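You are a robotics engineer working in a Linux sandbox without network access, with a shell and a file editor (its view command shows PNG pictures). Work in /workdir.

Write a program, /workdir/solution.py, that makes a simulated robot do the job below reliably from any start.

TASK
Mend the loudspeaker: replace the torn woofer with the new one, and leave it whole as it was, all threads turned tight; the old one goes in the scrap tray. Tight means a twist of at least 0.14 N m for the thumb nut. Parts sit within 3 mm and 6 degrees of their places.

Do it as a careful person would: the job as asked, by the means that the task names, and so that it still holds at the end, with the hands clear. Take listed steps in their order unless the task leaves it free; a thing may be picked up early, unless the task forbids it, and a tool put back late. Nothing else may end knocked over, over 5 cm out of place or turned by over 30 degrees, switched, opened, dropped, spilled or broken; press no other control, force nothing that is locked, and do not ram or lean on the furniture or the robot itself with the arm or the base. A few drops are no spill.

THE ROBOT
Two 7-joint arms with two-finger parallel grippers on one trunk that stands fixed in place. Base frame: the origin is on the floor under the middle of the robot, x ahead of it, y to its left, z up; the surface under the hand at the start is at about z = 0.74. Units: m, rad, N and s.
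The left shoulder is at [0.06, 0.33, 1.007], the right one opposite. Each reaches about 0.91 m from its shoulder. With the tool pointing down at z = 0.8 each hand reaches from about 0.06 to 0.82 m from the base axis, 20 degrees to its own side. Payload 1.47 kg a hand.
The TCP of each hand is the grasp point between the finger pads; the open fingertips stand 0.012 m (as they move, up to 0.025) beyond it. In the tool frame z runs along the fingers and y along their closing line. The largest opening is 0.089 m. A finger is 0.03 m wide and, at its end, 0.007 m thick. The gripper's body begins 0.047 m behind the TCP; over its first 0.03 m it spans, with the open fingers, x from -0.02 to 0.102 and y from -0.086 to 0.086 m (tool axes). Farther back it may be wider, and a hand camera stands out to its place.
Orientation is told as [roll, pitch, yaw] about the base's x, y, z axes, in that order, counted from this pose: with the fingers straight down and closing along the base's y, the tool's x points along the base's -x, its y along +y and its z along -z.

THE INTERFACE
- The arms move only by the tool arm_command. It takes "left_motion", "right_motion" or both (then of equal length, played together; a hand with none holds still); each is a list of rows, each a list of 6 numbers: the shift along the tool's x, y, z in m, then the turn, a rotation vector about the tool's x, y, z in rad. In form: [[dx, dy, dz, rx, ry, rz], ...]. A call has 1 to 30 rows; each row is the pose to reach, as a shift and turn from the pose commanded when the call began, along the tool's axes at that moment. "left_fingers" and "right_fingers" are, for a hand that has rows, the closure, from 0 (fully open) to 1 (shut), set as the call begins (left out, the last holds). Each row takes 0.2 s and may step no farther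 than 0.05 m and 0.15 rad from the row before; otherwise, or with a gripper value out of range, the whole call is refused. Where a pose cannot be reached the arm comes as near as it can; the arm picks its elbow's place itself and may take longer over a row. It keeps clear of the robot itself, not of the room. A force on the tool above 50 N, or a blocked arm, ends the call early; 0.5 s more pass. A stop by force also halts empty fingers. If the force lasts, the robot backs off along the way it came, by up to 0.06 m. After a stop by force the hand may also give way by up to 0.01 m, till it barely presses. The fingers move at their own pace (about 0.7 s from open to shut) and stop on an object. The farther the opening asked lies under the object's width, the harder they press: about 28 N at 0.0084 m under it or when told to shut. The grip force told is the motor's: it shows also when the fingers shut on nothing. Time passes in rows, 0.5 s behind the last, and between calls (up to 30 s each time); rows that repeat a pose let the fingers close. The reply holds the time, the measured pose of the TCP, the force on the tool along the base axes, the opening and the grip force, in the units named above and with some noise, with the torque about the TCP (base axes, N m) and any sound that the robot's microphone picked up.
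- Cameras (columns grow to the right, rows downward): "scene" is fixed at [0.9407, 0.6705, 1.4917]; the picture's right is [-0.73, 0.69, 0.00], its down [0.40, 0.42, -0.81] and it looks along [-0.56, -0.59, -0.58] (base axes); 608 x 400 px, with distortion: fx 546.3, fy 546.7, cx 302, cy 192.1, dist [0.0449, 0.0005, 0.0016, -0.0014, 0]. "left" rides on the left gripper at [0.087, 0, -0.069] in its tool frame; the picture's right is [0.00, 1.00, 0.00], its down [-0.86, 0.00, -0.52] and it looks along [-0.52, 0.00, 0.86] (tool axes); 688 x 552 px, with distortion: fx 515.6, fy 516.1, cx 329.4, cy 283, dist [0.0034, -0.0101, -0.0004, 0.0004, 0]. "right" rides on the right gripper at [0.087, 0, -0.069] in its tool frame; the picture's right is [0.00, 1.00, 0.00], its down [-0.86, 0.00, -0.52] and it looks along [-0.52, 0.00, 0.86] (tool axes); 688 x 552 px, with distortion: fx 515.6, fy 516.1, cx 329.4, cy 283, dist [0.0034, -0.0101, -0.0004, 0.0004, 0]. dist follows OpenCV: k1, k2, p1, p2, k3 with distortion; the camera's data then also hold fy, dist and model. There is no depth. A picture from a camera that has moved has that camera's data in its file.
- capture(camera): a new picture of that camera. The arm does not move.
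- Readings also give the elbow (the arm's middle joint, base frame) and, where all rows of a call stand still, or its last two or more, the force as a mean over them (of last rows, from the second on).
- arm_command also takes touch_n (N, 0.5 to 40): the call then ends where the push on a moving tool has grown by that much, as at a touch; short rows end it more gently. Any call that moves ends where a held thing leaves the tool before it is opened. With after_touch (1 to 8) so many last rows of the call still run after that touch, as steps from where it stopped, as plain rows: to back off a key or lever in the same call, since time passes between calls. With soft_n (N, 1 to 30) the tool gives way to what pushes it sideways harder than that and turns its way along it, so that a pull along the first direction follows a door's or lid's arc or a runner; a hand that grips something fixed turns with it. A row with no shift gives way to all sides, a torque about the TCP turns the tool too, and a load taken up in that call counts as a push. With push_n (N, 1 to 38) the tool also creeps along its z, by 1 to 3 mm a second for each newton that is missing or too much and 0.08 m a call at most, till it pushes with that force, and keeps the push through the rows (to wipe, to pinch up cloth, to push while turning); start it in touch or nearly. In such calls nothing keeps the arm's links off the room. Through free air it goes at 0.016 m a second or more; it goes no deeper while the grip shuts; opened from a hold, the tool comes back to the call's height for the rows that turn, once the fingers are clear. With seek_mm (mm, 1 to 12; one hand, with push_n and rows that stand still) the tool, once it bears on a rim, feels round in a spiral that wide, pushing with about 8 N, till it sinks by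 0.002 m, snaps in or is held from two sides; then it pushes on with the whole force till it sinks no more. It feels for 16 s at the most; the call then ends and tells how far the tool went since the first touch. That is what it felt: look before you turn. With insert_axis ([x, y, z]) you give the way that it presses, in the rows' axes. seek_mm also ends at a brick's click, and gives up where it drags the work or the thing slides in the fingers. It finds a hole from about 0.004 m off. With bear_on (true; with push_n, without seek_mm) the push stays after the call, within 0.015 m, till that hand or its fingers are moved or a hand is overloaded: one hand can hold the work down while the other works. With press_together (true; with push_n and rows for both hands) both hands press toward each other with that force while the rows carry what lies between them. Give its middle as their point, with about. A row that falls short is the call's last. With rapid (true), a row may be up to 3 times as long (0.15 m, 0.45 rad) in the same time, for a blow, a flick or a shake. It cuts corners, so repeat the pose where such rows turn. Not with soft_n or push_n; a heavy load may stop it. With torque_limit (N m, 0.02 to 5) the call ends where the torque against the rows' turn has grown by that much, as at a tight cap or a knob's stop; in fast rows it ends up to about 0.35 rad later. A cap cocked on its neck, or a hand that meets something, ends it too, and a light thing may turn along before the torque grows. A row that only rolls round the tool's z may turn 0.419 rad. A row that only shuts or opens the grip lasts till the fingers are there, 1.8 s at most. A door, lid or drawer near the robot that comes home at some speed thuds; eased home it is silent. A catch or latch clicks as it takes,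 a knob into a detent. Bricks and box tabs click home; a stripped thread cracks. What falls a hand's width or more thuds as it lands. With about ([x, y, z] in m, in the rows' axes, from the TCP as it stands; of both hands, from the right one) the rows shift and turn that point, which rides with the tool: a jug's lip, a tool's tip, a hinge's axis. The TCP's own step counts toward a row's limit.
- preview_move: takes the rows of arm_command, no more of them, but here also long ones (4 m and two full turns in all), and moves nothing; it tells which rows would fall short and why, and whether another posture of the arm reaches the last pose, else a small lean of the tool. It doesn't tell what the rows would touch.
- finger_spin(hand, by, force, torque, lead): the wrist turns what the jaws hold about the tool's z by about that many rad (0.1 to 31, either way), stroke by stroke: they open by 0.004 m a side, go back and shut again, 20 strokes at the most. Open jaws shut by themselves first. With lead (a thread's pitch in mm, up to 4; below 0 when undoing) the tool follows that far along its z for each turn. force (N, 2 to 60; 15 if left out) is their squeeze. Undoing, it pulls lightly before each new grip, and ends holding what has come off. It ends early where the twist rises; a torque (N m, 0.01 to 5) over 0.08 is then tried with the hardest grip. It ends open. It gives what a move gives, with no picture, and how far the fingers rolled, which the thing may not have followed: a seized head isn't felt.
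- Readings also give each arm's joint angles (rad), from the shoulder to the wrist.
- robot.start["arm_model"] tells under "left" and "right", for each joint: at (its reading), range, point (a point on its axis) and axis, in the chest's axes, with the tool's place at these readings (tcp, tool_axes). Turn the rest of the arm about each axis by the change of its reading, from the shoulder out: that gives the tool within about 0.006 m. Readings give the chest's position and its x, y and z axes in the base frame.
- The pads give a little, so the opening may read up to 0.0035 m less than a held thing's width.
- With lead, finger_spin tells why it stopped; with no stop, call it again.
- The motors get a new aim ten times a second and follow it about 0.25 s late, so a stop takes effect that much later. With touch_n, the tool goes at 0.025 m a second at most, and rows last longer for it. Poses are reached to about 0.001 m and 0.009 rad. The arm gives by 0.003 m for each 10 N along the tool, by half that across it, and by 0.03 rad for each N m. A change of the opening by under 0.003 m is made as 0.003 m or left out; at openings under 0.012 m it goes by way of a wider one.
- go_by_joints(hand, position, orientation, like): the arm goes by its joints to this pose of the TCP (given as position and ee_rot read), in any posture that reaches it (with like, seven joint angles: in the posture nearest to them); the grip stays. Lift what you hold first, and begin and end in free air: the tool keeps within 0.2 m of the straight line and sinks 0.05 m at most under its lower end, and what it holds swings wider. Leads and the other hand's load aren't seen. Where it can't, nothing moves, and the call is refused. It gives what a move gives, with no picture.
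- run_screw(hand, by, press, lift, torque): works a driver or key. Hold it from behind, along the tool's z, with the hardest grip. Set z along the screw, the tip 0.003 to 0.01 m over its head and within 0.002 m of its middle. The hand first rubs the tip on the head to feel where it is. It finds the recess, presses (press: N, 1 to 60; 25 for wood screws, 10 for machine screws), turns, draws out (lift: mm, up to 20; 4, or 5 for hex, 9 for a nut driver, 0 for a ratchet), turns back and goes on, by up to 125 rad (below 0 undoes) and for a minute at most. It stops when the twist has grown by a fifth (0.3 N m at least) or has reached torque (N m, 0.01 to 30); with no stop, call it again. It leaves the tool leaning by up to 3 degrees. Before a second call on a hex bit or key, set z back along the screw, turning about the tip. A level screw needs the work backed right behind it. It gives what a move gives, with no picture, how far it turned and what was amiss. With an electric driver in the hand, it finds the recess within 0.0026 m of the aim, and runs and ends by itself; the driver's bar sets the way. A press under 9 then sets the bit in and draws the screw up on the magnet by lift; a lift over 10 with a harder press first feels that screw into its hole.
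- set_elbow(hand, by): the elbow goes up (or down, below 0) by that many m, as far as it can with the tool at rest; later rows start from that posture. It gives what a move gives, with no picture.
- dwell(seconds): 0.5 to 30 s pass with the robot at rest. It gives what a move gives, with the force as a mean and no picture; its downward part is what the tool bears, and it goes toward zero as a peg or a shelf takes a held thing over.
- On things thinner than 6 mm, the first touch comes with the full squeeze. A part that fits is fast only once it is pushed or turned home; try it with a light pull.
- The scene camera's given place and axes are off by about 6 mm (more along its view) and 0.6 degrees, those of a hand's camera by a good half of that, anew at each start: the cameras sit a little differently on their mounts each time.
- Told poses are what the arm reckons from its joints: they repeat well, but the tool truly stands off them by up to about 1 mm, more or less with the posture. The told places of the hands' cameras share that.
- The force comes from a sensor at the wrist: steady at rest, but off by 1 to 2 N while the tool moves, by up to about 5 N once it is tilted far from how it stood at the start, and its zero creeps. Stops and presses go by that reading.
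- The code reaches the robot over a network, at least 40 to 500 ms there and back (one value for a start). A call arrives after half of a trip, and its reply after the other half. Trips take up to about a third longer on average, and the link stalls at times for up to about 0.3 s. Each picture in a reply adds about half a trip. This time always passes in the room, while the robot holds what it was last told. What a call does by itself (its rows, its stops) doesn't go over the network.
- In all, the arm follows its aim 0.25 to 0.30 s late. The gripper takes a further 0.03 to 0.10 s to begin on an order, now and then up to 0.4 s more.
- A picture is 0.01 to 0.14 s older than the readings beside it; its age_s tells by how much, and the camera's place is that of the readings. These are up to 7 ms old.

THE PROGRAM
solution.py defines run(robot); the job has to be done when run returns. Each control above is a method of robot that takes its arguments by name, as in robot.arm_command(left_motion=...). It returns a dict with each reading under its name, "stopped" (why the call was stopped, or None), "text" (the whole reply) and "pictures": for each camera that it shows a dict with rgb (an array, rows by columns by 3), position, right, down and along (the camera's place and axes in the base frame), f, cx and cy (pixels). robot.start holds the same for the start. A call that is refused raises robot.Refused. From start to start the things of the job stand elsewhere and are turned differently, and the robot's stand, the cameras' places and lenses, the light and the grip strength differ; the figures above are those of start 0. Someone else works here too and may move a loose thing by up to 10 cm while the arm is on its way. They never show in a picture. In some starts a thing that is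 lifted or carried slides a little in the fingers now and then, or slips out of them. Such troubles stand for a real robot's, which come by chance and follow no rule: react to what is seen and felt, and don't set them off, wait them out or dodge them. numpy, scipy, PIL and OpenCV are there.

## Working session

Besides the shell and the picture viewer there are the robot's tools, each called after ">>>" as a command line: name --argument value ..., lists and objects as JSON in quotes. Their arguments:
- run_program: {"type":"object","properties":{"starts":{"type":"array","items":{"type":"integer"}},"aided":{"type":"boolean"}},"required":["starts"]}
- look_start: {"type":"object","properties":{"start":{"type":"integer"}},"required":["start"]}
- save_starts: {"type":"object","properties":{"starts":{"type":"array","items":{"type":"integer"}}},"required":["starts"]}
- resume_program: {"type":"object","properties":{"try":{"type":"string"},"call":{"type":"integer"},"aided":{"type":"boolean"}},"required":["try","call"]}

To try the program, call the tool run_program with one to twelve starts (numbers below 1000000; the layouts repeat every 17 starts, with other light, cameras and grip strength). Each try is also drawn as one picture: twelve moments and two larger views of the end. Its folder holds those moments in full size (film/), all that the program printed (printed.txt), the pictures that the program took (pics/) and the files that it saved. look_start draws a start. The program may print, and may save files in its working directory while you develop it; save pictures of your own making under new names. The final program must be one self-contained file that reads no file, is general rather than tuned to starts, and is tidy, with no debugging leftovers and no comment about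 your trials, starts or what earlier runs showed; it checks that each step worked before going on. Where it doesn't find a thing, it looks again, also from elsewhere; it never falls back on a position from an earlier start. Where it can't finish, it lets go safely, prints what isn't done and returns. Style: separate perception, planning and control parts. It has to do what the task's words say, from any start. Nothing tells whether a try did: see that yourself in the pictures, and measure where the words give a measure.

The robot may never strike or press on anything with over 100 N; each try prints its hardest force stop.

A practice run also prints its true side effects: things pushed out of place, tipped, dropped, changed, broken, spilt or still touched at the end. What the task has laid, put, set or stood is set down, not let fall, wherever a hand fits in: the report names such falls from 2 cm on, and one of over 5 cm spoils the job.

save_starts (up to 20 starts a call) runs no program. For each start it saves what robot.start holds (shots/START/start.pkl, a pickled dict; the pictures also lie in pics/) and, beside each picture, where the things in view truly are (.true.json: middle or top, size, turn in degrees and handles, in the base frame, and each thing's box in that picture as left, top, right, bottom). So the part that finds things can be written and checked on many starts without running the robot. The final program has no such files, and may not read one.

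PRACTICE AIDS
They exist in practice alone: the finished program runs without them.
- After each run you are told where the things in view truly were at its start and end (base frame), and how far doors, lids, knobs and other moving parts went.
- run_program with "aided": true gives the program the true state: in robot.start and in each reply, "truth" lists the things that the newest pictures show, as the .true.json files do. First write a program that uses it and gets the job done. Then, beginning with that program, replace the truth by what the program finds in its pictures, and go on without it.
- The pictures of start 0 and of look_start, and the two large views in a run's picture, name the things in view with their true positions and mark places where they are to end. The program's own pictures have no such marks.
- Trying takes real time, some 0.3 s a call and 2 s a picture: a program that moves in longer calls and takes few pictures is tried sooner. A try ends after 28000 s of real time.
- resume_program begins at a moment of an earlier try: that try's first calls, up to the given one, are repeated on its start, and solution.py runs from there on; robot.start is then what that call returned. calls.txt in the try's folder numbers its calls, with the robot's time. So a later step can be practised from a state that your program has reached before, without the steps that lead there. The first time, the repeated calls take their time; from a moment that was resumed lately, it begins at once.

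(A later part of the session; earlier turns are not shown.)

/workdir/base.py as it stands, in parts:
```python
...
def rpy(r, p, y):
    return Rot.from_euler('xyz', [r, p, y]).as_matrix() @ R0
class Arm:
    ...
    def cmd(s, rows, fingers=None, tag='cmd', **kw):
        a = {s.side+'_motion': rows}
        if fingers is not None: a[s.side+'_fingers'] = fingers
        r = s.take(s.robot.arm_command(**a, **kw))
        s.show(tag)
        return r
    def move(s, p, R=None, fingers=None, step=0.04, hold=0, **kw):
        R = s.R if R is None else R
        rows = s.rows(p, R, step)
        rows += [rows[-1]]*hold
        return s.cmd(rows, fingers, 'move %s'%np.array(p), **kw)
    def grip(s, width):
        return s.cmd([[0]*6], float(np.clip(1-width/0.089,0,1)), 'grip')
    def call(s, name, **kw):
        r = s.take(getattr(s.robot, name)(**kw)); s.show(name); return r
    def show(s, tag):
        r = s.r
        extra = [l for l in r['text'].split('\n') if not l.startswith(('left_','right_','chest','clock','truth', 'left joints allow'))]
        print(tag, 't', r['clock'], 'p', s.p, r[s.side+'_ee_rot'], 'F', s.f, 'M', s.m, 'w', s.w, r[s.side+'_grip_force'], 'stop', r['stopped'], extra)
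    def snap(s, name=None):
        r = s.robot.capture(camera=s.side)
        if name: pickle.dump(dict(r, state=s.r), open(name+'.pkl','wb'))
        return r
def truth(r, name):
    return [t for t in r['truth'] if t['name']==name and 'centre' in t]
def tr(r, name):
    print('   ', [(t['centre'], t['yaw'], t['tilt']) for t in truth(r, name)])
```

View /workdir/tmp/m.png

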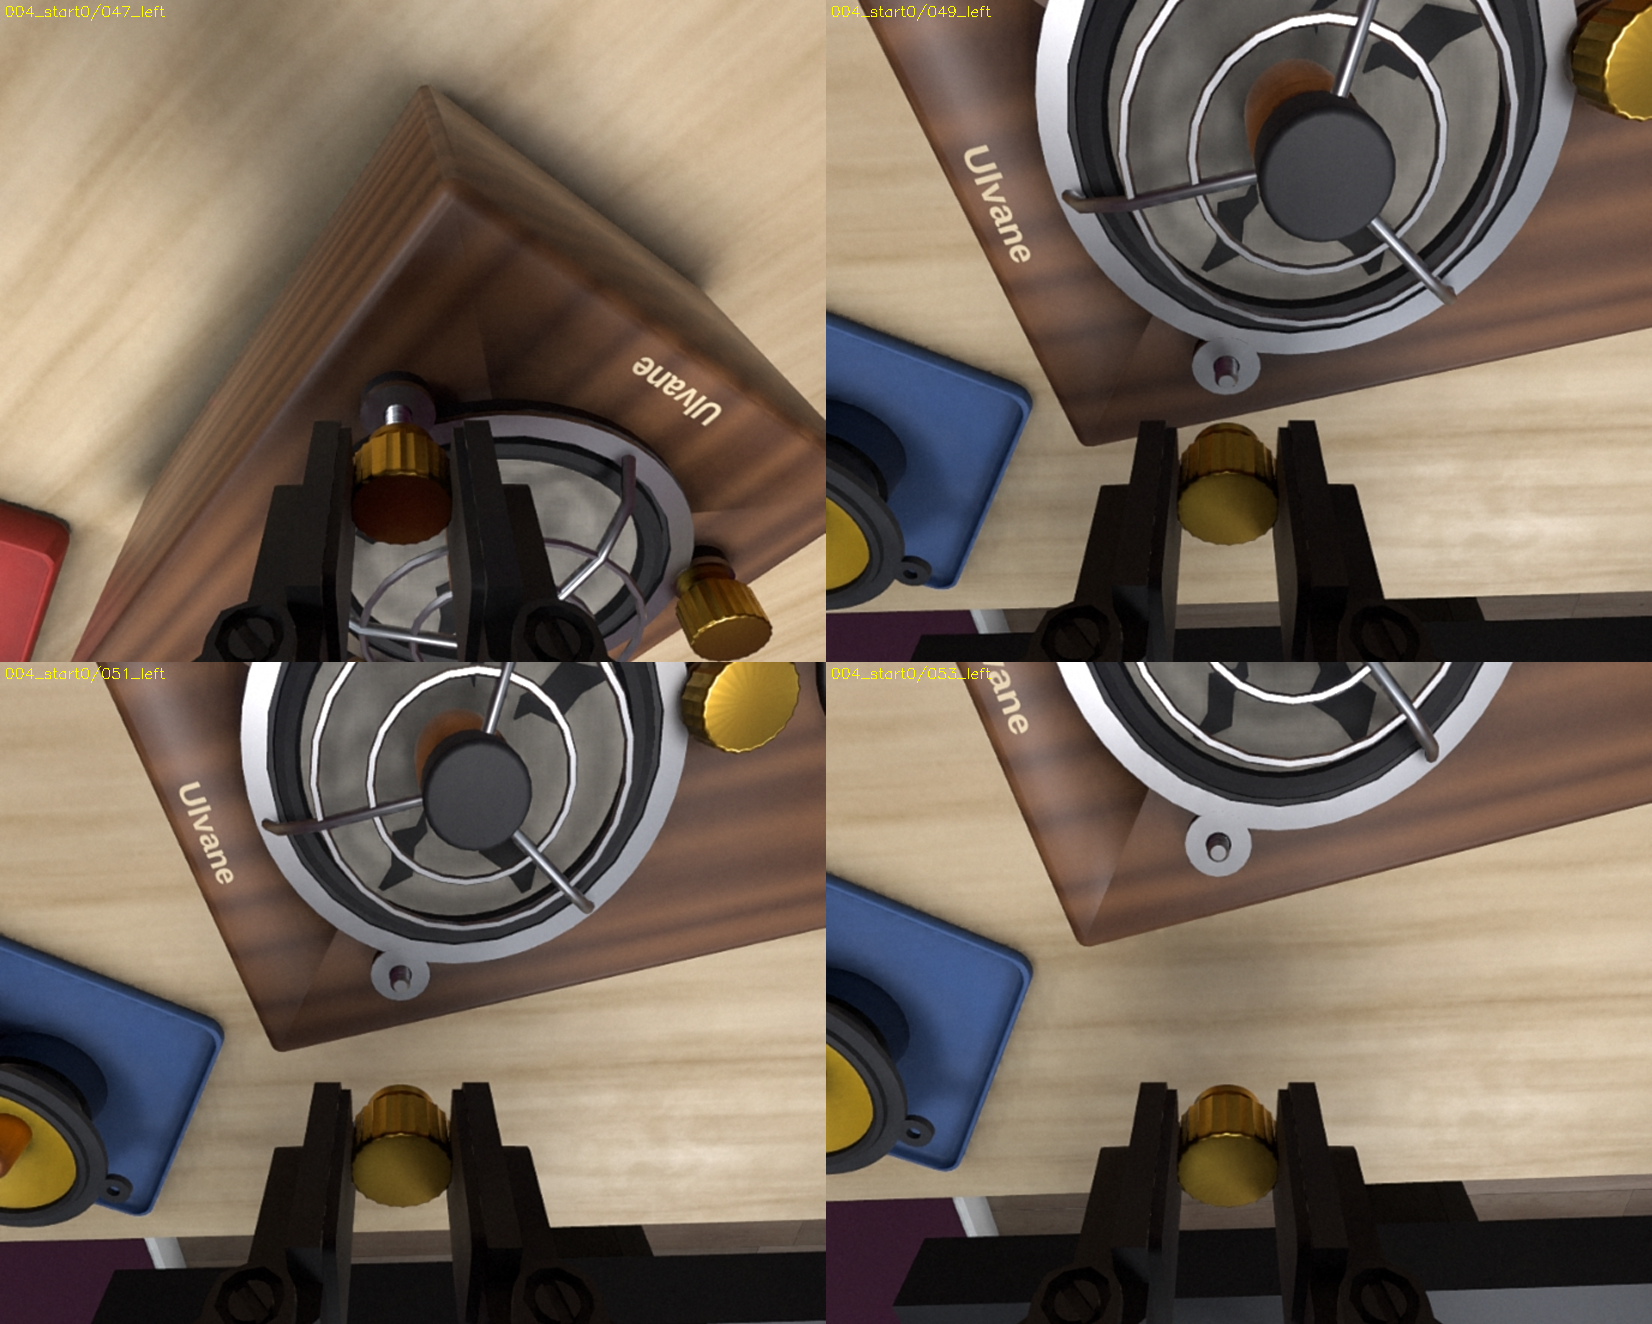

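```bash
cd /workdir; sed -i "s/print(tag, 't', r\['clock'\]/print(tag, 'wall %.0f'%(time.time()%10000), 't', r['clock']/" base.py; cat base.py > solution.py; cat >> solution.py <<'EOF'
def run(robot):
    L = Arm(robot,'left'); Rr = Arm(robot,'right')
    Rr.move([0.25,-0.45,1.1], rpy(0,0,0))
    nuts = np.array([t['centre'] for t in truth(robot.start,'thumb nut')])
    c = nuts.mean(0)
    n = nuts[np.argmin(nuts[:,0])]
    az = np.arctan2(n[1]-0.33, n[0]-0.06)
    L.call('go_by_joints', hand='left', position=[n[0],n[1],1.0], orientation=[0,0,az+np.pi], like=[0.3,-0.2,0,1.5,0,1.6,0])
    print(L.q)
    L.snap()
    def roll(a, dz=0, fingers=None, step=0.41, **kw):
        k = int(np.ceil(abs(a)/step))
        L.cmd([[0,0,dz*(i+1)/k,0,0,a*(i+1)/k] for i in range(k)], fingers, 'roll %.2f'%a, **kw); print('    q', L.q)
    R = rpy(0,0,az+np.pi-2.9)
    L.move([n[0],n[1],0.93], R, fingers=1-0.032/0.089); print(L.q)
    L.move([n[0],n[1],0.9], R); L.move([n[0],n[1],0.9], R)
    for i in range(2):
        L.grip(0.01)
        roll(-2.9, -0.00046)
        roll(-2.9, -0.00046)
        L.grip(0.031)
        roll(5.8, step=0.41 if i==0 else 1.2, **({} if i==0 else dict(rapid=True)))
        tr(L.snap(), 'thumb nut')
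EOF
```

```text
(no output)
```

>>> run_program --starts '[0,10,15,7]' --aided true

```text
start 0: the program crashed; ended at 31 s after 17 calls; force stops 0; side effects: none; picture: runs/005_start0/film.png
truly, at the start (base frame, m): speaker cabinet middle [0.627, 0.128, 0.807], turned -78.0 degrees; new woofer middle [0.425, 0.396, 0.781], turned -119.0 degrees; wire guard middle [0.62, 0.162, 0.884], turned -78.0 degrees; thumb nut middle [0.632, 0.108, 0.877], turned -78.0 degrees; thumb nut middle [0.664, 0.211, 0.877], turned -78.0 degrees; thumb nut middle [0.559, 0.188, 0.877], turned -78.0 degrees; torn woofer middle [0.62, 0.162, 0.843], turned -78.0 degrees; scrap tray top [0.516, -0.178, 0.744], turned -69.0 degrees; blue spares tray middle [0.429, 0.402, 0.746], turned -119.0 degrees; scrap tray middle [0.516, -0.178, 0.752], turned -69.0 degrees
truly, at the end (base frame, m): speaker cabinet middle [0.627, 0.128, 0.807], turned -78.0 degrees; new woofer middle [0.425, 0.396, 0.781], turned -119.0 degrees; wire guard middle [0.62, 0.162, 0.884], turned -77.0 degrees; thumb nut middle [0.632, 0.108, 0.877], turned -77.0 degrees; thumb nut middle [0.664, 0.211, 0.877], turned -77.0 degrees; thumb nut middle [0.559, 0.188, 0.879], turned -149.0 degrees; torn woofer middle [0.62, 0.162, 0.843], turned -78.0 degrees; scrap tray top [0.516, -0.178, 0.744], turned -69.0 degrees; blue spares tray middle [0.429, 0.402, 0.746], turned -119.0 degrees; scrap tray middle [0.516, -0.178, 0.752], turned -69.0 degrees
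F [ 1.3 -2.6  0.1] M [ 0.03  0.01 -0.03] w 0.0208 26.6 stop None []
    q [0.323, 0.23, -0.051, 1.955, 0.017, 0.955, -0.009]
roll -2.90 wall 8977 t 19.3 p [0.5582 0.1883 0.9004] [0.003, 0.0, -0.518] F [-0.4 -0.2  0.5] M [ 0.    0.   -0.03] w 0.0208 27.3 stop None []
    q [0.651, 0.246, -0.398, 1.955, 0.112, 0.963, 2.82]
grip wall 8980 t 20.4 p [0.5582 0.1883 0.9005] [0.003, 0.0, -0.518] F [0.1 0.  0.1] M [ 0.01  0.01 -0.01] w 0.0308 0.1 stop None []
roll 5.80 wall 8991 t 24.2 p [0.5585 0.1877 0.9003] [0.002, 0.0, -0.038] F [-0.3  0.1 -0.1] M [ 0.   -0.05  0.  ] w 0.0308 0.1 stop None []
    q [0.049, 0.236, 0.246, 1.951, -0.07, 0.963, -2.852]
    [([0.632, 0.108, 0.877], -78.0, 0), ([0.664, 0.211, 0.877], -78.0, 0), ([0.559, 0.188, 0.878], -121.0, 0)]
grip wall 8996 t 25.4 p [0.5585 0.1878 0.9004] [0.0, 0.002, -0.037] F [ 0.   0.4 -0.1] M [ 0.03  0.02 -0.02] w 0.0208 27.8 stop None []
roll -2.90 wall 9008 t 27.7 p [0.5586 0.1877 0.9008] [-0.002, 0.002, 2.862] F [ 0.4 -0.4 -0.1] M [0.02 0.03 0.01] w 0.0208 27.6 stop None []
    q [0.367, 0.229, -0.094, 1.955, 0.024, 0.958, -0.017]
roll -2.90 wall 9019 t 30.0 p [0.5587 0.1877 0.9017] [0.0, 0.0, -0.518] F [-0.2 -0.2  0. ] M [-0.03  0.03 -0.02] w 0.0208 27.5 stop None []
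    q [0.62, 0.243, -0.367, 1.951, 0.105, 0.967, 2.826]
grip wall 9022 t 31.1 p [0.5587 0.1877 0.9017] [0.0, 0.0, -0.52] F [ 0.2 -0.1  0.1] M [0.03 0.04 0.  ] w 0.0308 0.0 stop None []
Traceback (most recent call last):
  File "solution.py", line 69, in run
    roll(5.8, step=0.41 if i==0 else 1.2, **({} if i==0 else dict(rapid=True)))
    ~~~~^^^^^^^^^^^^^^^^^^^^^^^^^^^^^^^^^^^^^^^^^^^^^^^^^^^^^^^^^^^^^^^^^^^^^^^
  File "solution.py", line 60, in roll
    L.cmd([[0,0,dz*(i+1)/k,0,0,a*(i+1)/k] for i in range(k)], fingers, 'roll %.2f'%a, **kw); print('    q', L.q)
    ~~~~~^^^^^^^^^^^^^^^^^^^^^^^^^^^^^^^^^^^^^^^^^^^^^^^^^^^^^^^^^^^^^^^^^^^^^^^^^^^^^^^^^^
  File "solution.py", line 24, in cmd
    r = s.take(s.robot.arm_command(**a, **kw))
               ~~~~~~~~~~~~~~~~~~~^^^^^^^^^^^
Refused: row 1 steps farther than a row can; nothing moved

start 10: the program crashed; ended at 33 s after 17 calls; force stops 0; side effects: spk guard is still touched; picture: runs/005_start10/film.png
truly, at the start (base frame, m): speaker cabinet middle [0.376, 0.075, 0.807], turned -60.0 degrees; new woofer middle [0.355, 0.341, 0.781], turned -102.0 degrees; wire guard middle [0.359, 0.105, 0.884], turned -60.0 degrees; thumb nut middle [0.386, 0.057, 0.877], turned -60.0 degrees; thumb nut middle [0.387, 0.165, 0.877], turned -60.0 degrees; thumb nut middle [0.293, 0.112, 0.877], turned -60.0 degrees; torn woofer middle [0.359, 0.105, 0.843], turned -60.0 degrees; scrap tray top [0.364, -0.213, 0.744], turned -87.0 degrees; scrap tray middle [0.364, -0.213, 0.752], turned -87.0 degrees; blue spares tray middle [0.357, 0.348, 0.746], turned -102.0 degrees
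truly, at the end (base frame, m): speaker cabinet middle [0.376, 0.075, 0.807], turned -60.0 degrees; new woofer middle [0.355, 0.341, 0.781], turned -102.0 degrees; wire guard middle [0.359, 0.105, 0.884], turned -60.0 degrees; thumb nut middle [0.386, 0.057, 0.877], turned -60.0 degrees; thumb nut middle [0.387, 0.165, 0.877], turned -60.0 degrees; thumb nut middle [0.293, 0.111, 0.879], turned -135.0 degrees; torn woofer middle [0.359, 0.105, 0.843], turned -60.0 degrees; scrap tray top [0.364, -0.213, 0.744], turned -87.0 degrees; blue spares tray middle [0.357, 0.348, 0.746], turned -102.0 degrees; scrap tray middle [0.364, -0.213, 0.752], turned -87.0 degrees
 M [-0.01  0.09 -0.02] w 0.0207 27.2 stop None []
    q [-0.047, -0.599, 0.77, 2.639, 0.482, 1.012, -0.386]
roll -2.90 wall 8976 t 20.0 p [0.2929 0.1121 0.9008] [0.002, -0.009, -0.99] F [0.5 0.9 0.1] M [-0.02  0.04  0.01] w 0.0207 27.1 stop None []
    q [-0.527, -1.091, 1.101, 2.585, 0.941, 1.384, 2.122]
grip wall 8982 t 21.2 p [0.2917 0.1115 0.9008] [0.0, -0.009, -0.993] F [-2.8 -0.6  1. ] M [0.01 0.01 0.02] w 0.0304 0.0 stop None []
roll 5.80 wall 8995 t 25.0 p [0.2928 0.1115 0.9007] [-0.005, -0.007, -0.511] F [ 0.3 -0.2  0.1] M [0.03 0.04 0.  ] w 0.0308 0.2 stop None []
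    q [0.513, -0.452, 0.234, 2.665, 0.133, 0.915, -3.007]
    [([0.386, 0.057, 0.877], -60.0, 0), ([0.387, 0.165, 0.877], -60.0, 0), ([0.293, 0.111, 0.878], -108.0, 0)]
grip wall 9001 t 26.6 p [0.2928 0.1113 0.901 ] [-0.005, -0.007, -0.508] F [ 0.1 -0.5  0.2] M [0.03 0.06 0.  ] w 0.0213 28.0 stop None []
roll -2.90 wall 9014 t 29.0 p [0.2922 0.1117 0.9014] [0.002, 0.002, 2.398] F [-2.7  0.3  1.2] M [ 0.08  0.07 -0.03] w 0.0213 28.0 stop None []
    q [-0.051, -0.604, 0.771, 2.639, 0.487, 1.018, -0.389]
roll -2.90 wall 9026 t 31.4 p [0.2926 0.1113 0.9018] [0.0, -0.005, -0.992] F [0.  0.5 0.4] M [ 0.02 -0.04  0.  ] w 0.0213 27.9 stop None []
    q [-0.531, -1.089, 1.101, 2.578, 0.937, 1.389, 2.124]
grip wall 9033 t 32.6 p [0.2921 0.1111 0.9018] [0.0, -0.005, -0.992] F [-2.2 -1.1  0.6] M [ 0.    0.05 -0.02] w 0.0308 0.0 stop None []
Traceback (most recent call last):
  File "solution.py", line 69, in run
    roll(5.8, step=0.41 if i==0 else 1.2, **({} if i==0 else dict(rapid=True)))
    ~~~~^^^^^^^^^^^^^^^^^^^^^^^^^^^^^^^^^^^^^^^^^^^^^^^^^^^^^^^^^^^^^^^^^^^^^^^
  File "solution.py", line 60, in roll
    L.cmd([[0,0,dz*(i+1)/k,0,0,a*(i+1)/k] for i in range(k)], fingers, 'roll %.2f'%a, **kw); print('    q', L.q)
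    ~~~~~^^^^^^^^^^^^^^^^^^^^^^^^^^^^^^^^^^^^^^^^^^^^^^^^^^^^^^^^^^^^^^^^^^^^^^^^^^^^^^^^^^
  File "solution.py", line 24, in cmd
    r = s.take(s.robot.arm_command(**a, **kw))
               ~~~~~~~~~~~~~~~~~~~^^^^^^^^^^^
Refused: row 1 steps farther than a row can; nothing moved

start 15: the program crashed; ended at 33 s after 17 calls; force stops 1, the hardest at 50 N; side effects: none; picture: runs/005_start15/film.png
truly, at the start (base frame, m): speaker cabinet middle [0.684, 0.224, 0.807], turned -136.0 degrees; new woofer middle [0.48, 0.474, 0.781], turned -88.0 degrees; wire guard middle [0.709, 0.248, 0.884], turned -136.0 degrees; thumb nut middle [0.67, 0.21, 0.877], turned -136.0 degrees; thumb nut middle [0.774, 0.237, 0.877], turned -136.0 degrees; thumb nut middle [0.699, 0.314, 0.877], turned -136.0 degrees; torn woofer middle [0.709, 0.248, 0.843], turned -136.0 degrees; scrap tray top [0.579, -0.061, 0.744], turned -58.0 degrees; scrap tray middle [0.579, -0.061, 0.752], turned -58.0 degrees
truly, at the end (base frame, m): speaker cabinet middle [0.697, 0.195, 0.807], turned 134.0 degrees; new woofer middle [0.48, 0.474, 0.781], turned -88.0 degrees; wire guard middle [0.721, 0.17, 0.884], turned 134.0 degrees; thumb nut middle [0.683, 0.21, 0.878], turned -61.0 degrees; thumb nut middle [0.709, 0.104, 0.877], turned 134.0 degrees; thumb nut middle [0.787, 0.179, 0.877], turned 134.0 degrees; torn woofer middle [0.721, 0.17, 0.843], turned 134.0 degrees; scrap tray top [0.579, -0.061, 0.744], turned -58.0 degrees; scrap tray middle [0.579, -0.061, 0.752], turned -58.0 degrees; blue spares tray middle [0.48, 0.481, 0.746], turned -88.0 degrees
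adings are from after the stop); the commanded pose is now the measured one ['stops so far: 1, the hardest at 50 N', 'stopped in row 8 (left hand): the force on the tool passed its limit at 50 N (the readings are from after the stop); the commanded pose is now the measured one']
    q [0.333, 0.567, -0.188, 1.463, 0.133, 1.093, 0.667]
    [([0.665, 0.196, 0.878], 131.0, 0), ([0.702, 0.094, 0.877], 140.0, 0), ([0.772, 0.177, 0.877], 140.0, 0)]
grip wall 9021 t 26.6 p [0.6768 0.2038 0.9043] [0.037, 0.012, -2.593] F [ 5.9 -7.3  0. ] M [-0.26  0.03  0.61] w 0.0208 27.3 stop None ['stops so far: 1, the hardest at 50 N']
roll -2.90 wall 9036 t 29.4 p [0.6715 0.2012 0.9076] [-0.035, -0.017, 0.272] F [-11.2  -8.1   5.9] M [-0.26  0.14 -0.1 ] w 0.0205 27.7 stop None ['stops so far: 1, the hardest at 50 N']
    q [1.007, 1.164, -1.496, 1.377, 1.194, 1.566, 3.058]
roll -2.90 wall 9045 t 31.0 p [0.6696 0.2067 0.9056] [-0.026, -0.018, 0.335] F [-10.1  -4.7   3.1] M [-0.03  0.27 -0.01] w 0.0208 28.1 stop None ['left hand out of reach, approached as far as the arm can: row 1 (row 1: joint 7 at its end (1 is at the shoulder); short by 0.002 m and 0.314 rad)', 'stops so far: 1, the hardest at 50 N']
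    q [0.979, 1.471, -1.845, 1.381, 1.552, 1.843, 3.063]
grip wall 9051 t 32.7 p [0.6696 0.2067 0.9055] [-0.026, -0.017, 0.337] F [0.  0.  0.4] M [0. 0. 0.] w 0.0305 0.1 stop None ['stops so far: 1, the hardest at 50 N']
Traceback (most recent call last):
  File "solution.py", line 69, in run
    roll(5.8, step=0.41 if i==0 else 1.2, **({} if i==0 else dict(rapid=True)))
    ~~~~^^^^^^^^^^^^^^^^^^^^^^^^^^^^^^^^^^^^^^^^^^^^^^^^^^^^^^^^^^^^^^^^^^^^^^^
  File "solution.py", line 60, in roll
    L.cmd([[0,0,dz*(i+1)/k,0,0,a*(i+1)/k] for i in range(k)], fingers, 'roll %.2f'%a, **kw); print('    q', L.q)
    ~~~~~^^^^^^^^^^^^^^^^^^^^^^^^^^^^^^^^^^^^^^^^^^^^^^^^^^^^^^^^^^^^^^^^^^^^^^^^^^^^^^^^^^
  File "solution.py", line 24, in cmd
    r = s.take(s.robot.arm_command(**a, **kw))
               ~~~~~~~~~~~~~~~~~~~^^^^^^^^^^^
Refused: row 1 steps farther than a row can; nothing moved

start 7: the program crashed; ended at 33 s after 17 calls; force stops 0; side effects: none; picture: runs/005_start7/film.png
truly, at the start (base frame, m): speaker cabinet middle [0.605, 0.163, 0.807], turned -116.0 degrees; new woofer middle [0.325, 0.321, 0.781], turned -83.0 degrees; wire guard middle [0.62, 0.194, 0.884], turned -116.0 degrees; thumb nut middle [0.596, 0.145, 0.877], turned -116.0 degrees; thumb nut middle [0.686, 0.205, 0.877], turned -116.0 degrees; thumb nut middle [0.588, 0.253, 0.877], turned -116.0 degrees; torn woofer middle [0.62, 0.194, 0.843], turned -116.0 degrees; scrap tray top [0.341, -0.163, 0.744], turned -63.0 degrees; blue spares tray middle [0.324, 0.328, 0.746], turned -83.0 degrees; scrap tray middle [0.341, -0.163, 0.752], turned -63.0 degrees
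truly, at the end (base frame, m): speaker cabinet middle [0.605, 0.163, 0.807], turned -116.0 degrees; new woofer middle [0.325, 0.321, 0.781], turned -83.0 degrees; wire guard middle [0.62, 0.194, 0.884], turned -116.0 degrees; thumb nut middle [0.596, 0.145, 0.877], turned -116.0 degrees; thumb nut middle [0.686, 0.205, 0.877], turned -116.0 degrees; thumb nut middle [0.588, 0.253, 0.879], turned -180.0 degrees; torn woofer middle [0.62, 0.194, 0.843], turned -116.0 degrees; scrap tray top [0.341, -0.163, 0.744], turned -63.0 degrees; blue spares tray middle [0.324, 0.328, 0.746], turned -83.0 degrees
.993] F [-8.7  0.1 15. ] M [ 0.06  0.21 -0.04] w 0.0209 28.2 stop None []
    q [0.255, 0.272, -0.119, 1.885, 0.038, 0.988, -0.028]
roll -2.90 wall 8977 t 19.4 p [0.5888 0.2513 0.9048] [0.0, -0.003, -0.386] F [-3.5 -1.6 13.4] M [-0.08  0.08 -0.03] w 0.0209 27.6 stop None []
    q [0.564, 0.3, -0.459, 1.88, 0.159, 0.993, 2.793]
grip wall 8980 t 21.0 p [0.5887 0.2513 0.9046] [0.0, -0.003, -0.384] F [-0.1 -0.1  0. ] M [ 0.01 -0.01 -0.01] w 0.0304 0.0 stop None []
roll 5.80 wall 8991 t 24.7 p [0.588  0.2547 0.8978] [0.003, 0.004, 0.098] F [0.  3.7 0.4] M [0.03 0.04 0.04] w 0.03 0.1 stop None []
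    q [-0.112, 0.291, 0.279, 1.888, -0.099, 0.979, -2.833]
    [([0.596, 0.145, 0.877], -116.0, 0), ([0.686, 0.205, 0.877], -116.0, 0), ([0.588, 0.253, 0.878], -154.0, 0)]
grip wall 8999 t 26.0 p [0.5881 0.2515 0.8983] [0.003, 0.0, 0.096] F [ 2.  -1.8  1.5] M [ 0.02  0.02 -0.02] w 0.0209 26.4 stop None []
roll -2.90 wall 9013 t 28.4 p [0.5876 0.2517 0.8986] [0.0, -0.002, 3.006] F [ 0.  -2.9  2.5] M [-0.17  0.09 -0.02] w 0.0209 26.3 stop None []
    q [0.19, 0.279, -0.047, 1.888, 0.017, 0.976, 0.0]
roll -2.90 wall 9026 t 30.7 p [0.5881 0.2516 0.8989] [0.0, 0.0, -0.379] F [ 0.3 -3.7  2.2] M [-0.01  0.02 -0.02] w 0.0209 26.2 stop None []
    q [0.555, 0.307, -0.449, 1.887, 0.159, 0.983, 2.8]
grip wall 9032 t 32.6 p [0.5881 0.2516 0.8989] [0.0, 0.0, -0.375] F [0.1 0.  0.1] M [0.   0.01 0.  ] w 0.0304 0.1 stop None []
Traceback (most recent call last):
  File "solution.py", line 69, in run
    roll(5.8, step=0.41 if i==0 else 1.2, **({} if i==0 else dict(rapid=True)))
    ~~~~^^^^^^^^^^^^^^^^^^^^^^^^^^^^^^^^^^^^^^^^^^^^^^^^^^^^^^^^^^^^^^^^^^^^^^^
  File "solution.py", line 60, in roll
    L.cmd([[0,0,dz*(i+1)/k,0,0,a*(i+1)/k] for i in range(k)], fingers, 'roll %.2f'%a, **kw); print('    q', L.q)
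    ~~~~~^^^^^^^^^^^^^^^^^^^^^^^^^^^^^^^^^^^^^^^^^^^^^^^^^^^^^^^^^^^^^^^^^^^^^^^^^^^^^^^^^^
  File "solution.py", line 24, in cmd
    r = s.take(s.robot.arm_command(**a, **kw))
               ~~~~~~~~~~~~~~~~~~~^^^^^^^^^^^
Refused: row 1 steps farther than a row can; nothing moved
```

```bash
cd /workdir; for d in $(ls -d runs/* | tail -4); do echo $d; cut -c1-250 $d/printed.txt; done
```

```text
runs/005_start0
move [ 0.25 -0.45  1.1 ] wall 8943 t 3.1 p [ 0.2493 -0.4503  1.0988] [0.002, 0.0, 0.0] F [ 0.1 -0.1  0.2] M [0.03 0.02 0.01] w 0.0888 0.0 stop None ["right joints allow a turn about the tool's z of: [6.283, -1.222]"]
go_by_joints wall 8946 t 6.3 p [0.5592 0.188  0.9996] [-0.001, -0.002, 2.864] F [ 0.1 -0.2  0.2] M [0.02 0.02 0.  ] w 0.0888 0.0 stop None []
[0.276, 0.147, 0.003, 1.768, -0.003, 1.229, 0.002]
move [0.559 0.188 0.93 ] wall 8952 t 11.8 p [0.5589 0.188  0.9309] [0.002, -0.002, -0.037] F [-0.1 -0.3  0.3] M [ 0.05 -0.02 -0.01] w 0.0324 0.1 stop None []
[0.073, 0.197, 0.22, 1.909, -0.052, 1.038, -2.862]
move [0.559 0.188 0.9  ] wall 8953 t 12.6 p [0.5593 0.1877 0.9001] [-0.005, 0.0, -0.033] F [-0.3 -0.3  0.1] M [ 0.04 -0.04 -0.01] w 0.0324 0.0 stop None []
move [0.559 0.188 0.9  ] wall 8954 t 13.5 p [0.5588 0.1879 0.8996] [-0.005, 0.0, -0.033] F [ 0.2 -0.4  0. ] M [0.08 0.03 0.  ] w 0.0324 0.1 stop None []
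grip wall 8957 t 14.8 p [0.5581 0.1878 0.8995] [0.007, 0.002, -0.033] F [-2.2 -0.9  0. ] M [ 0.03  0.04 -0.03] w 0.0208 26.9 stop None []
roll -2.90 wall 8967 t 17.0 p [0.5593 0.1879 0.9   ] [0.004, 0.002, 2.869] F [ 1.3 -2.6  0.1] M [ 0.03  0.01 -0.03] w 0.0208 26.6 stop None []
    q [0.323, 0.23, -0.051, 1.955, 0.017, 0.955, -0.009]
roll -2.90 wall 8977 t 19.3 p [0.5582 0.1883 0.9004] [0.003, 0.0, -0.518] F [-0.4 -0.2  0.5] M [ 0.    0.   -0.03] w 0.0208 27.3 stop None []
    q [0.651, 0.246, -0.398, 1.955, 0.112, 0.963, 2.82]
grip wall 8980 t 20.4 p [0.5582 0.1883 0.9005] [0.003, 0.0, -0.518] F [0.1 0.  0.1] M [ 0.01  0.01 -0.01] w 0.0308 0.1 stop None []
roll 5.80 wall 8991 t 24.2 p [0.5585 0.1877 0.9003] [0.002, 0.0, -0.038] F [-0.3  0.1 -0.1] M [ 0.   -0.05  0.  ] w 0.0308 0.1 stop None []
    q [0.049, 0.236, 0.246, 1.951, -0.07, 0.963, -2.852]
    [([0.632, 0.108, 0.877], -78.0, 0), ([0.664, 0.211, 0.877], -78.0, 0), ([0.559, 0.188, 0.878], -121.0, 0)]
grip wall 8996 t 25.4 p [0.5585 0.1878 0.9004] [0.0, 0.002, -0.037] F [ 0.   0.4 -0.1] M [ 0.03  0.02 -0.02] w 0.0208 27.8 stop None []
roll -2.90 wall 9008 t 27.7 p [0.5586 0.1877 0.9008] [-0.002, 0.002, 2.862] F [ 0.4 -0.4 -0.1] M [0.02 0.03 0.01] w 0.0208 27.6 stop None []
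    q [0.367, 0.229, -0.094, 1.955, 0.024, 0.958, -0.017]
roll -2.90 wall 9019 t 30.0 p [0.5587 0.1877 0.9017] [0.0, 0.0, -0.518] F [-0.2 -0.2  0. ] M [-0.03  0.03 -0.02] w 0.0208 27.5 stop None []
    q [0.62, 0.243, -0.367, 1.951, 0.105, 0.967, 2.826]
grip wall 9022 t 31.1 p [0.5587 0.1877 0.9017] [0.0, 0.0, -0.52] F [ 0.2 -0.1  0.1] M [0.03 0.04 0.  ] w 0.0308 0.0 stop None []
Traceback (most recent call last):
  File "solution.py", line 69, in run
    roll(5.8, step=0.41 if i==0 else 1.2, **({} if i==0 else dict(rapid=True)))
    ~~~~^^^^^^^^^^^^^^^^^^^^^^^^^^^^^^^^^^^^^^^^^^^^^^^^^^^^^^^^^^^^^^^^^^^^^^^
  File "solution.py", line 60, in roll
    L.cmd([[0,0,dz*(i+1)/k,0,0,a*(i+1)/k] for i in range(k)], fingers, 'roll %.2f'%a, **kw); print('    q', L.q)
    ~~~~~^^^^^^^^^^^^^^^^^^^^^^^^^^^^^^^^^^^^^^^^^^^^^^^^^^^^^^^^^^^^^^^^^^^^^^^^^^^^^^^^^^
  File "solution.py", line 24, in cmd
    r = s.take(s.robot.arm_command(**a, **kw))
               ~~~~~~~~~~~~~~~~~~~^^^^^^^^^^^
Refused: row 1 steps farther than a row can; nothing moved
runs/005_start10
move [ 0.25 -0.45  1.1 ] wall 8940 t 3.1 p [ 0.2497 -0.4501  1.0997] [0.001, 0.0, 0.0] F [0.1 0.1 0.3] M [-0.01  0.02 -0.01] w 0.0887 0.0 stop None ["right joints allow a turn about the tool's z of: [6.283, -1.222]"]
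go_by_joints wall 8943 t 6.5 p [0.2928 0.1123 0.9999] [0.002, -0.002, 2.386] F [ 0.1 -0.4  0.2] M [0.07 0.01 0.  ] w 0.0887 0.1 stop None []
[-0.243, -0.803, 0.756, 2.41, 0.524, 1.405, -0.515]
move [0.293 0.112 0.93 ] wall 8949 t 12.2 p [0.2936 0.1118 0.9302] [0.002, 0.0, -0.512] F [ 0.3  0.3 -0.2] M [-0.05  0.05  0.01] w 0.0319 0.1 stop None []
[0.433, -0.501, 0.298, 2.601, 0.164, 1.028, -3.04]
move [0.293 0.112 0.9  ] wall 8951 t 13.2 p [0.2929 0.1123 0.9001] [0.002, 0.002, -0.509] F [-0.5  0.1  0. ] M [-0.01 -0.06 -0.01] w 0.0319 0.0 stop None []
move [0.293 0.112 0.9  ] wall 8952 t 14.1 p [0.2924 0.1112 0.9   ] [0.002, 0.0, -0.509] F [ 0.  -0.1  0.2] M [ 0.03 -0.01  0.  ] w 0.0319 0.0 stop None []
grip wall 8954 t 15.3 p [0.2931 0.1121 0.9002] [-0.007, -0.003, -0.508] F [1.5 2.5 0.5] M [ 0.04 -0.01  0.  ] w 0.0207 27.2 stop None []
roll -2.90 wall 8965 t 17.6 p [0.2927 0.1123 0.9005] [0.002, 0.0, 2.398] F [0.7 3.1 1.3] M [-0.01  0.09 -0.02] w 0.0207 27.2 stop None []
    q [-0.047, -0.599, 0.77, 2.639, 0.482, 1.012, -0.386]
roll -2.90 wall 8976 t 20.0 p [0.2929 0.1121 0.9008] [0.002, -0.009, -0.99] F [0.5 0.9 0.1] M [-0.02  0.04  0.01] w 0.0207 27.1 stop None []
    q [-0.527, -1.091, 1.101, 2.585, 0.941, 1.384, 2.122]
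grip wall 8982 t 21.2 p [0.2917 0.1115 0.9008] [0.0, -0.009, -0.993] F [-2.8 -0.6  1. ] M [0.01 0.01 0.02] w 0.0304 0.0 stop None []
roll 5.80 wall 8995 t 25.0 p [0.2928 0.1115 0.9007] [-0.005, -0.007, -0.511] F [ 0.3 -0.2  0.1] M [0.03 0.04 0.  ] w 0.0308 0.2 stop None []
    q [0.513, -0.452, 0.234, 2.665, 0.133, 0.915, -3.007]
    [([0.386, 0.057, 0.877], -60.0, 0), ([0.387, 0.165, 0.877], -60.0, 0), ([0.293, 0.111, 0.878], -108.0, 0)]
grip wall 9001 t 26.6 p [0.2928 0.1113 0.901 ] [-0.005, -0.007, -0.508] F [ 0.1 -0.5  0.2] M [0.03 0.06 0.  ] w 0.0213 28.0 stop None []
roll -2.90 wall 9014 t 29.0 p [0.2922 0.1117 0.9014] [0.002, 0.002, 2.398] F [-2.7  0.3  1.2] M [ 0.08  0.07 -0.03] w 0.0213 28.0 stop None []
    q [-0.051, -0.604, 0.771, 2.639, 0.487, 1.018, -0.389]
roll -2.90 wall 9026 t 31.4 p [0.2926 0.1113 0.9018] [0.0, -0.005, -0.992] F [0.  0.5 0.4] M [ 0.02 -0.04  0.  ] w 0.0213 27.9 stop None []
    q [-0.531, -1.089, 1.101, 2.578, 0.937, 1.389, 2.124]
grip wall 9033 t 32.6 p [0.2921 0.1111 0.9018] [0.0, -0.005, -0.992] F [-2.2 -1.1  0.6] M [ 0.    0.05 -0.02] w 0.0308 0.0 stop None []
Traceback (most recent call last):
  File "solution.py", line 69, in run
    roll(5.8, step=0.41 if i==0 else 1.2, **({} if i==0 else dict(rapid=True)))
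    ~~~~^^^^^^^^^^^^^^^^^^^^^^^^^^^^^^^^^^^^^^^^^^^^^^^^^^^^^^^^^^^^^^^^^^^^^^^
  File "solution.py", line 60, in roll
    L.cmd([[0,0,dz*(i+1)/k,0,0,a*(i+1)/k] for i in range(k)], fingers, 'roll %.2f'%a, **kw); print('    q', L.q)
    ~~~~~^^^^^^^^^^^^^^^^^^^^^^^^^^^^^^^^^^^^^^^^^^^^^^^^^^^^^^^^^^^^^^^^^^^^^^^^^^^^^^^^^^
  File "solution.py", line 24, in cmd
    r = s.take(s.robot.arm_command(**a, **kw))
               ~~~~~~~~~~~~~~~~~~~^^^^^^^^^^^
Refused: row 1 steps farther than a row can; nothing moved
runs/005_start15
move [ 0.25 -0.45  1.1 ] wall 8942 t 3.1 p [ 0.2495 -0.4506  1.0994] [0.002, 0.0, 0.001] F [-0.1  0.2 -0.3] M [-0.04 -0.01 -0.01] w 0.0887 0.1 stop None ["right joints allow a turn about the tool's z of: [6.283, -1.222]"]
go_by_joints wall 8945 t 7.0 p [0.6702 0.2104 1.0002] [0.002, -0.002, 2.95] F [-0.4  0.  -0.1] M [-0.01 -0.06  0.  ] w 0.0887 0.0 stop None []
[0.227, 0.541, -0.051, 1.208, 0.028, 1.396, -0.014]
move [0.67 0.21 0.93] wall 8952 t 12.8 p [0.67   0.2097 0.9295] [0.003, -0.005, 0.042] F [-0.3  0.1 -0.2] M [-0.03 -0.04  0.  ] w 0.0315 0.1 stop None []
[-0.112, 0.586, 0.426, 1.393, -0.251, 1.211, -2.763]
move [0.67 0.21 0.9 ] wall 8954 t 14.0 p [0.669  0.2098 0.8997] [0.004, 0.005, 0.052] F [ 0.   0.5 -0.1] M [-0.08 -0.01  0.  ] w 0.0315 0.1 stop None []
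move [0.67 0.21 0.9 ] wall 8957 t 15.1 p [0.67   0.2097 0.9   ] [-0.005, -0.003, 0.044] F [-1.8 -0.4 -0.4] M [-0.02  0.01  0.03] w 0.0315 0.1 stop None []
grip wall 8961 t 16.3 p [0.6717 0.2093 0.9013] [-0.009, -0.005, 0.044] F [ 0.4 -2.5  1.3] M [-0.02 -0.02  0.02] w 0.0215 27.7 stop None []
roll -2.90 wall 8971 t 18.7 p [0.6688 0.2097 0.9015] [0.007, 0.0, 2.948] F [-5.1  0.   2.8] M [-0.05  0.14 -0.02] w 0.0213 27.6 stop None []
    q [0.239, 0.571, -0.061, 1.445, 0.044, 1.127, -0.026]
roll -2.90 wall 8981 t 21.1 p [0.6701 0.2098 0.9015] [-0.005, -0.001, -0.436] F [-2.9 -0.6  0.8] M [-0.12  0.09  0.  ] w 0.0208 27.8 stop None []
    q [0.614, 0.649, -0.583, 1.428, 0.375, 1.175, 2.684]
grip wall 8987 t 22.3 p [0.6689 0.2063 0.9014] [-0.007, 0.003, -0.437] F [-6.7 -4.1  1.6] M [0.06 0.02 0.03] w 0.03 0.0 stop None []
roll 5.80 wall 9005 t 24.6 p [0.6737 0.2086 0.9038] [0.033, 0.014, -2.59] F [-3.7 -1.2  1.6] M [-0.16  0.03  0.53] w 0.0307 0.1 stop stopped in row 8 (left hand): the force on the tool passed its limit at 50 N (the readings are from after the stop); 
    q [0.333, 0.567, -0.188, 1.463, 0.133, 1.093, 0.667]
    [([0.665, 0.196, 0.878], 131.0, 0), ([0.702, 0.094, 0.877], 140.0, 0), ([0.772, 0.177, 0.877], 140.0, 0)]
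grip wall 9021 t 26.6 p [0.6768 0.2038 0.9043] [0.037, 0.012, -2.593] F [ 5.9 -7.3  0. ] M [-0.26  0.03  0.61] w 0.0208 27.3 stop None ['stops so far: 1, the hardest at 50 N']
roll -2.90 wall 9036 t 29.4 p [0.6715 0.2012 0.9076] [-0.035, -0.017, 0.272] F [-11.2  -8.1   5.9] M [-0.26  0.14 -0.1 ] w 0.0205 27.7 stop None ['stops so far: 1, the hardest at 50 N']
    q [1.007, 1.164, -1.496, 1.377, 1.194, 1.566, 3.058]
roll -2.90 wall 9045 t 31.0 p [0.6696 0.2067 0.9056] [-0.026, -0.018, 0.335] F [-10.1  -4.7   3.1] M [-0.03  0.27 -0.01] w 0.0208 28.1 stop None ['left hand out of reach, approached as far as the arm can: row 1 (row 1: joint 7 at its end (1 is at the
    q [0.979, 1.471, -1.845, 1.381, 1.552, 1.843, 3.063]
grip wall 9051 t 32.7 p [0.6696 0.2067 0.9055] [-0.026, -0.017, 0.337] F [0.  0.  0.4] M [0. 0. 0.] w 0.0305 0.1 stop None ['stops so far: 1, the hardest at 50 N']
Traceback (most recent call last):
  File "solution.py", line 69, in run
    roll(5.8, step=0.41 if i==0 else 1.2, **({} if i==0 else dict(rapid=True)))
    ~~~~^^^^^^^^^^^^^^^^^^^^^^^^^^^^^^^^^^^^^^^^^^^^^^^^^^^^^^^^^^^^^^^^^^^^^^^
  File "solution.py", line 60, in roll
    L.cmd([[0,0,dz*(i+1)/k,0,0,a*(i+1)/k] for i in range(k)], fingers, 'roll %.2f'%a, **kw); print('    q', L.q)
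    ~~~~~^^^^^^^^^^^^^^^^^^^^^^^^^^^^^^^^^^^^^^^^^^^^^^^^^^^^^^^^^^^^^^^^^^^^^^^^^^^^^^^^^^
  File "solution.py", line 24, in cmd
    r = s.take(s.robot.arm_command(**a, **kw))
               ~~~~~~~~~~~~~~~~~~~^^^^^^^^^^^
Refused: row 1 steps farther than a row can; nothing moved
runs/005_start7
move [ 0.25 -0.45  1.1 ] wall 8935 t 2.8 p [ 0.2502 -0.4501  1.0995] [0.003, -0.002, 0.0] F [ 0.4  0.  -0.7] M [0.   0.07 0.01] w 0.0888 0.0 stop None ["right joints allow a turn about the tool's z of: [6.283, -1.222]"]
go_by_joints wall 8939 t 6.3 p [0.5877 0.2535 1.0004] [0.004, 0.0, 2.996] F [-0.1 -0.3 -0.4] M [ 0.03 -0.02  0.  ] w 0.0888 0.1 stop None []
[0.209, 0.195, -0.073, 1.705, 0.019, 1.243, -0.014]
move [0.588 0.253 0.93 ] wall 8945 t 11.9 p [0.5881 0.2526 0.9295] [0.004, 0.002, 0.096] F [ 0.  -0.2  0.1] M [0.03 0.   0.  ] w 0.0316 0.0 stop None []
[-0.035, 0.25, 0.199, 1.841, -0.059, 1.056, -2.857]
move [0.588 0.253 0.9  ] wall 8947 t 12.8 p [0.5884 0.2536 0.9038] [-0.004, -0.003, 0.096] F [-3.5  0.5  7.4] M [-0.2  -0.02 -0.05] w 0.0316 0.0 stop None []
move [0.588 0.253 0.9  ] wall 8952 t 13.8 p [0.5885 0.2536 0.9037] [-0.009, -0.009, 0.094] F [-5.8  2.  12.4] M [-0.3   0.   -0.14] w 0.0316 0.1 stop None []
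grip wall 8956 t 14.8 p [0.5888 0.2517 0.9041] [-0.002, -0.005, 0.098] F [-5.4 -0.1 13.9] M [-0.12  0.13  0.01] w 0.0209 27.9 stop None []
roll -2.90 wall 8966 t 17.1 p [0.5868 0.2518 0.9045] [0.0, 0.0, 2.993] F [-8.7  0.1 15. ] M [ 0.06  0.21 -0.04] w 0.0209 28.2 stop None []
    q [0.255, 0.272, -0.119, 1.885, 0.038, 0.988, -0.028]
roll -2.90 wall 8977 t 19.4 p [0.5888 0.2513 0.9048] [0.0, -0.003, -0.386] F [-3.5 -1.6 13.4] M [-0.08  0.08 -0.03] w 0.0209 27.6 stop None []
    q [0.564, 0.3, -0.459, 1.88, 0.159, 0.993, 2.793]
grip wall 8980 t 21.0 p [0.5887 0.2513 0.9046] [0.0, -0.003, -0.384] F [-0.1 -0.1  0. ] M [ 0.01 -0.01 -0.01] w 0.0304 0.0 stop None []
roll 5.80 wall 8991 t 24.7 p [0.588  0.2547 0.8978] [0.003, 0.004, 0.098] F [0.  3.7 0.4] M [0.03 0.04 0.04] w 0.03 0.1 stop None []
    q [-0.112, 0.291, 0.279, 1.888, -0.099, 0.979, -2.833]
    [([0.596, 0.145, 0.877], -116.0, 0), ([0.686, 0.205, 0.877], -116.0, 0), ([0.588, 0.253, 0.878], -154.0, 0)]
grip wall 8999 t 26.0 p [0.5881 0.2515 0.8983] [0.003, 0.0, 0.096] F [ 2.  -1.8  1.5] M [ 0.02  0.02 -0.02] w 0.0209 26.4 stop None []
roll -2.90 wall 9013 t 28.4 p [0.5876 0.2517 0.8986] [0.0, -0.002, 3.006] F [ 0.  -2.9  2.5] M [-0.17  0.09 -0.02] w 0.0209 26.3 stop None []
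    q [0.19, 0.279, -0.047, 1.888, 0.017, 0.976, 0.0]
roll -2.90 wall 9026 t 30.7 p [0.5881 0.2516 0.8989] [0.0, 0.0, -0.379] F [ 0.3 -3.7  2.2] M [-0.01  0.02 -0.02] w 0.0209 26.2 stop None []
    q [0.555, 0.307, -0.449, 1.887, 0.159, 0.983, 2.8]
grip wall 9032 t 32.6 p [0.5881 0.2516 0.8989] [0.0, 0.0, -0.375] F [0.1 0.  0.1] M [0.   0.01 0.  ] w 0.0304 0.1 stop None []
Traceback (most recent call last):
  File "solution.py", line 69, in run
    roll(5.8, step=0.41 if i==0 else 1.2, **({} if i==0 else dict(rapid=True)))
    ~~~~^^^^^^^^^^^^^^^^^^^^^^^^^^^^^^^^^^^^^^^^^^^^^^^^^^^^^^^^^^^^^^^^^^^^^^^
  File "solution.py", line 60, in roll
    L.cmd([[0,0,dz*(i+1)/k,0,0,a*(i+1)/k] for i in range(k)], fingers, 'roll %.2f'%a, **kw); print('    q', L.q)
    ~~~~~^^^^^^^^^^^^^^^^^^^^^^^^^^^^^^^^^^^^^^^^^^^^^^^^^^^^^^^^^^^^^^^^^^^^^^^^^^^^^^^^^^
  File "solution.py", line 24, in cmd
    r = s.take(s.robot.arm_command(**a, **kw))
               ~~~~~~~~~~~~~~~~~~~^^^^^^^^^^^
Refused: row 1 steps farther than a row can; nothing moved
```

```bash
cd /workdir; cat > cam.py <<'EOF'
import numpy as np, cv2, json
from scipy.spatial.transform import Rotation as Rot
from scipy.optimize import least_squares
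np.set_printoptions(precision=4, suppress=True, linewidth=200)
class Cam:
    def __init__(s, d, corr=None):
        s.d = d
        s.p = np.array(d['position'], float)
        R = np.array([d['right'], d['down'], d['along']], float).T
        u,_,vt = np.linalg.svd(R); s.R = u@vt
        if corr is not None:
            s.p = s.p + s.R @ corr[:3]; s.R = s.R @ Rot.from_rotvec(corr[3:6]).as_matrix()
        s.K = np.array([[d['f'],0,d['cx']],[0,d['fy'],d['cy']],[0,0,1]]); s.D = np.array(d['dist'],float)
    def proj(s, P):
        Q = (np.atleast_2d(P)-s.p) @ s.R
        return cv2.projectPoints(Q.astype(float), np.zeros(3), np.zeros(3), s.K, s.D)[0][:,0]
    def ray(s, uv):
        n = cv2.undistortPoints(np.array(uv,float).reshape(-1,1,2), s.K, s.D)[:,0]
        return np.c_[n, np.ones(len(n))] @ s.R.T
    def at(s, uv, z):
        r = s.ray(uv); return s.p + r*((z-s.p[2])/r[:,2])[:,None]
def load(f):
    d = json.load(open(f+'.json')); d['rgb'] = cv2.imread(f+'.png')[:,:,::-1].copy(); return d
def circle(c, r, n=90):
    a = np.linspace(0,2*np.pi,n); return np.c_[c[0]+r*np.cos(a), c[1]+r*np.sin(a), np.full(n,c[2])]
def draw(im, uv, col, sc=1, th=1):
    cv2.polylines(im, [np.round(((uv+0.5)*sc-0.5)*16).astype(np.int32)], False, col, th, cv2.LINE_AA, 4)
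EOF
cat > t1.py <<'EOF'
from cam import *
P='runs/002_start0/pics/'
# nut top centres (in 1.3x montage px) for nuts 0,1,2
obs={'003':[(299.5,398),(546,464),(508,227)],'006':[(271.5,440),(575.5,530),(517,216)],'008':[(1140-894,402),(1479-894,472),(1451-894,169)],'010':[(277,1072-718),(557,1101-718),(539,975-718)],'013':[(1281-894,1110-718),(1558-894,994-718),(1216-894,951-718)]}
N=np.array([[0.632,0.108,0.886],[0.664,0.211,0.886],[0.559,0.188,0.886]])
D={k:load(P+k+'_left') for k in obs}
def res(x):
    r=[]
    for k,o in obs.items(): r+=list((Cam(D[k],x[:6]).proj(N+x[6:].reshape(3,3))-((np.array(o)+.5)/1.3-.5)).ravel())
    return np.r_[r, x[6:]/0.0004]
s=least_squares(res,np.zeros(15)); print(s.x, res(s.x))
N=N+s.x[6:].reshape(3,3); c=N.mean(0); print(np.linalg.norm(N-c,axis=1))
ims=[]
for k in ['006','008','010','013']:
    C=Cam(D[k],s.x[:6]); im=cv2.resize(D[k]['rgb'],None,fx=2.4,fy=2.4,interpolation=cv2.INTER_CUBIC); im=(255*(im/255)**0.7).astype(np.uint8)
    for n in N:
        for z,r in [(0.886,0.011),(0.874,0.011),(0.868,0.009),(0.861,0.009)]: draw(im,C.proj(circle([n[0],n[1],z],r)),(0,255,0),2.4)
    for z,r in [(0.903,0.011),(0.889,0.011),(0.868,0.0555),(0.868,0.047),(0.880,0.037),(0.885,0.023)]: draw(im,C.proj(circle([c[0],c[1],z],r)),(255,0,0),2.4)
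    u,v=(C.proj(c-[0,0,0.01])[0]*2.4).astype(int); ims.append(im[max(v-380,0):max(v-380,0)+760,u-450:u+450])
cv2.imwrite('tmp/m.png',np.vstack([np.hstack(ims[:2]),np.hstack(ims[2:])])[:,:,::-1])
EOF
python3 t1.py
```

```text
[ 0.0008 -0.0011 -0.0046  0.0013 -0.0067 -0.0024 -0.      0.0003 -0.0006  0.0001  0.0001 -0.0005  0.0003  0.0002 -0.0007] [ 0.0117  1.2197  1.4096 -0.4133  0.9848 -1.3215 -1.4296 -2.02   -1.2729 -1.2034 -0.7984 -1.5164  0.1364  0.4218  1.0049  1.9291  0.0377 -1.4057  0.0391  1.2078 -0.9222  0.9968 -1.3006  2.1703
  0.7106 -0.106  -0.5339 -0.1738  1.8705  0.3125 -0.0929  0.7705 -1.543   0.263   0.2383 -1.2871  0.8512  0.4969 -1.6579]
[0.0624 0.0619 0.0621]
```

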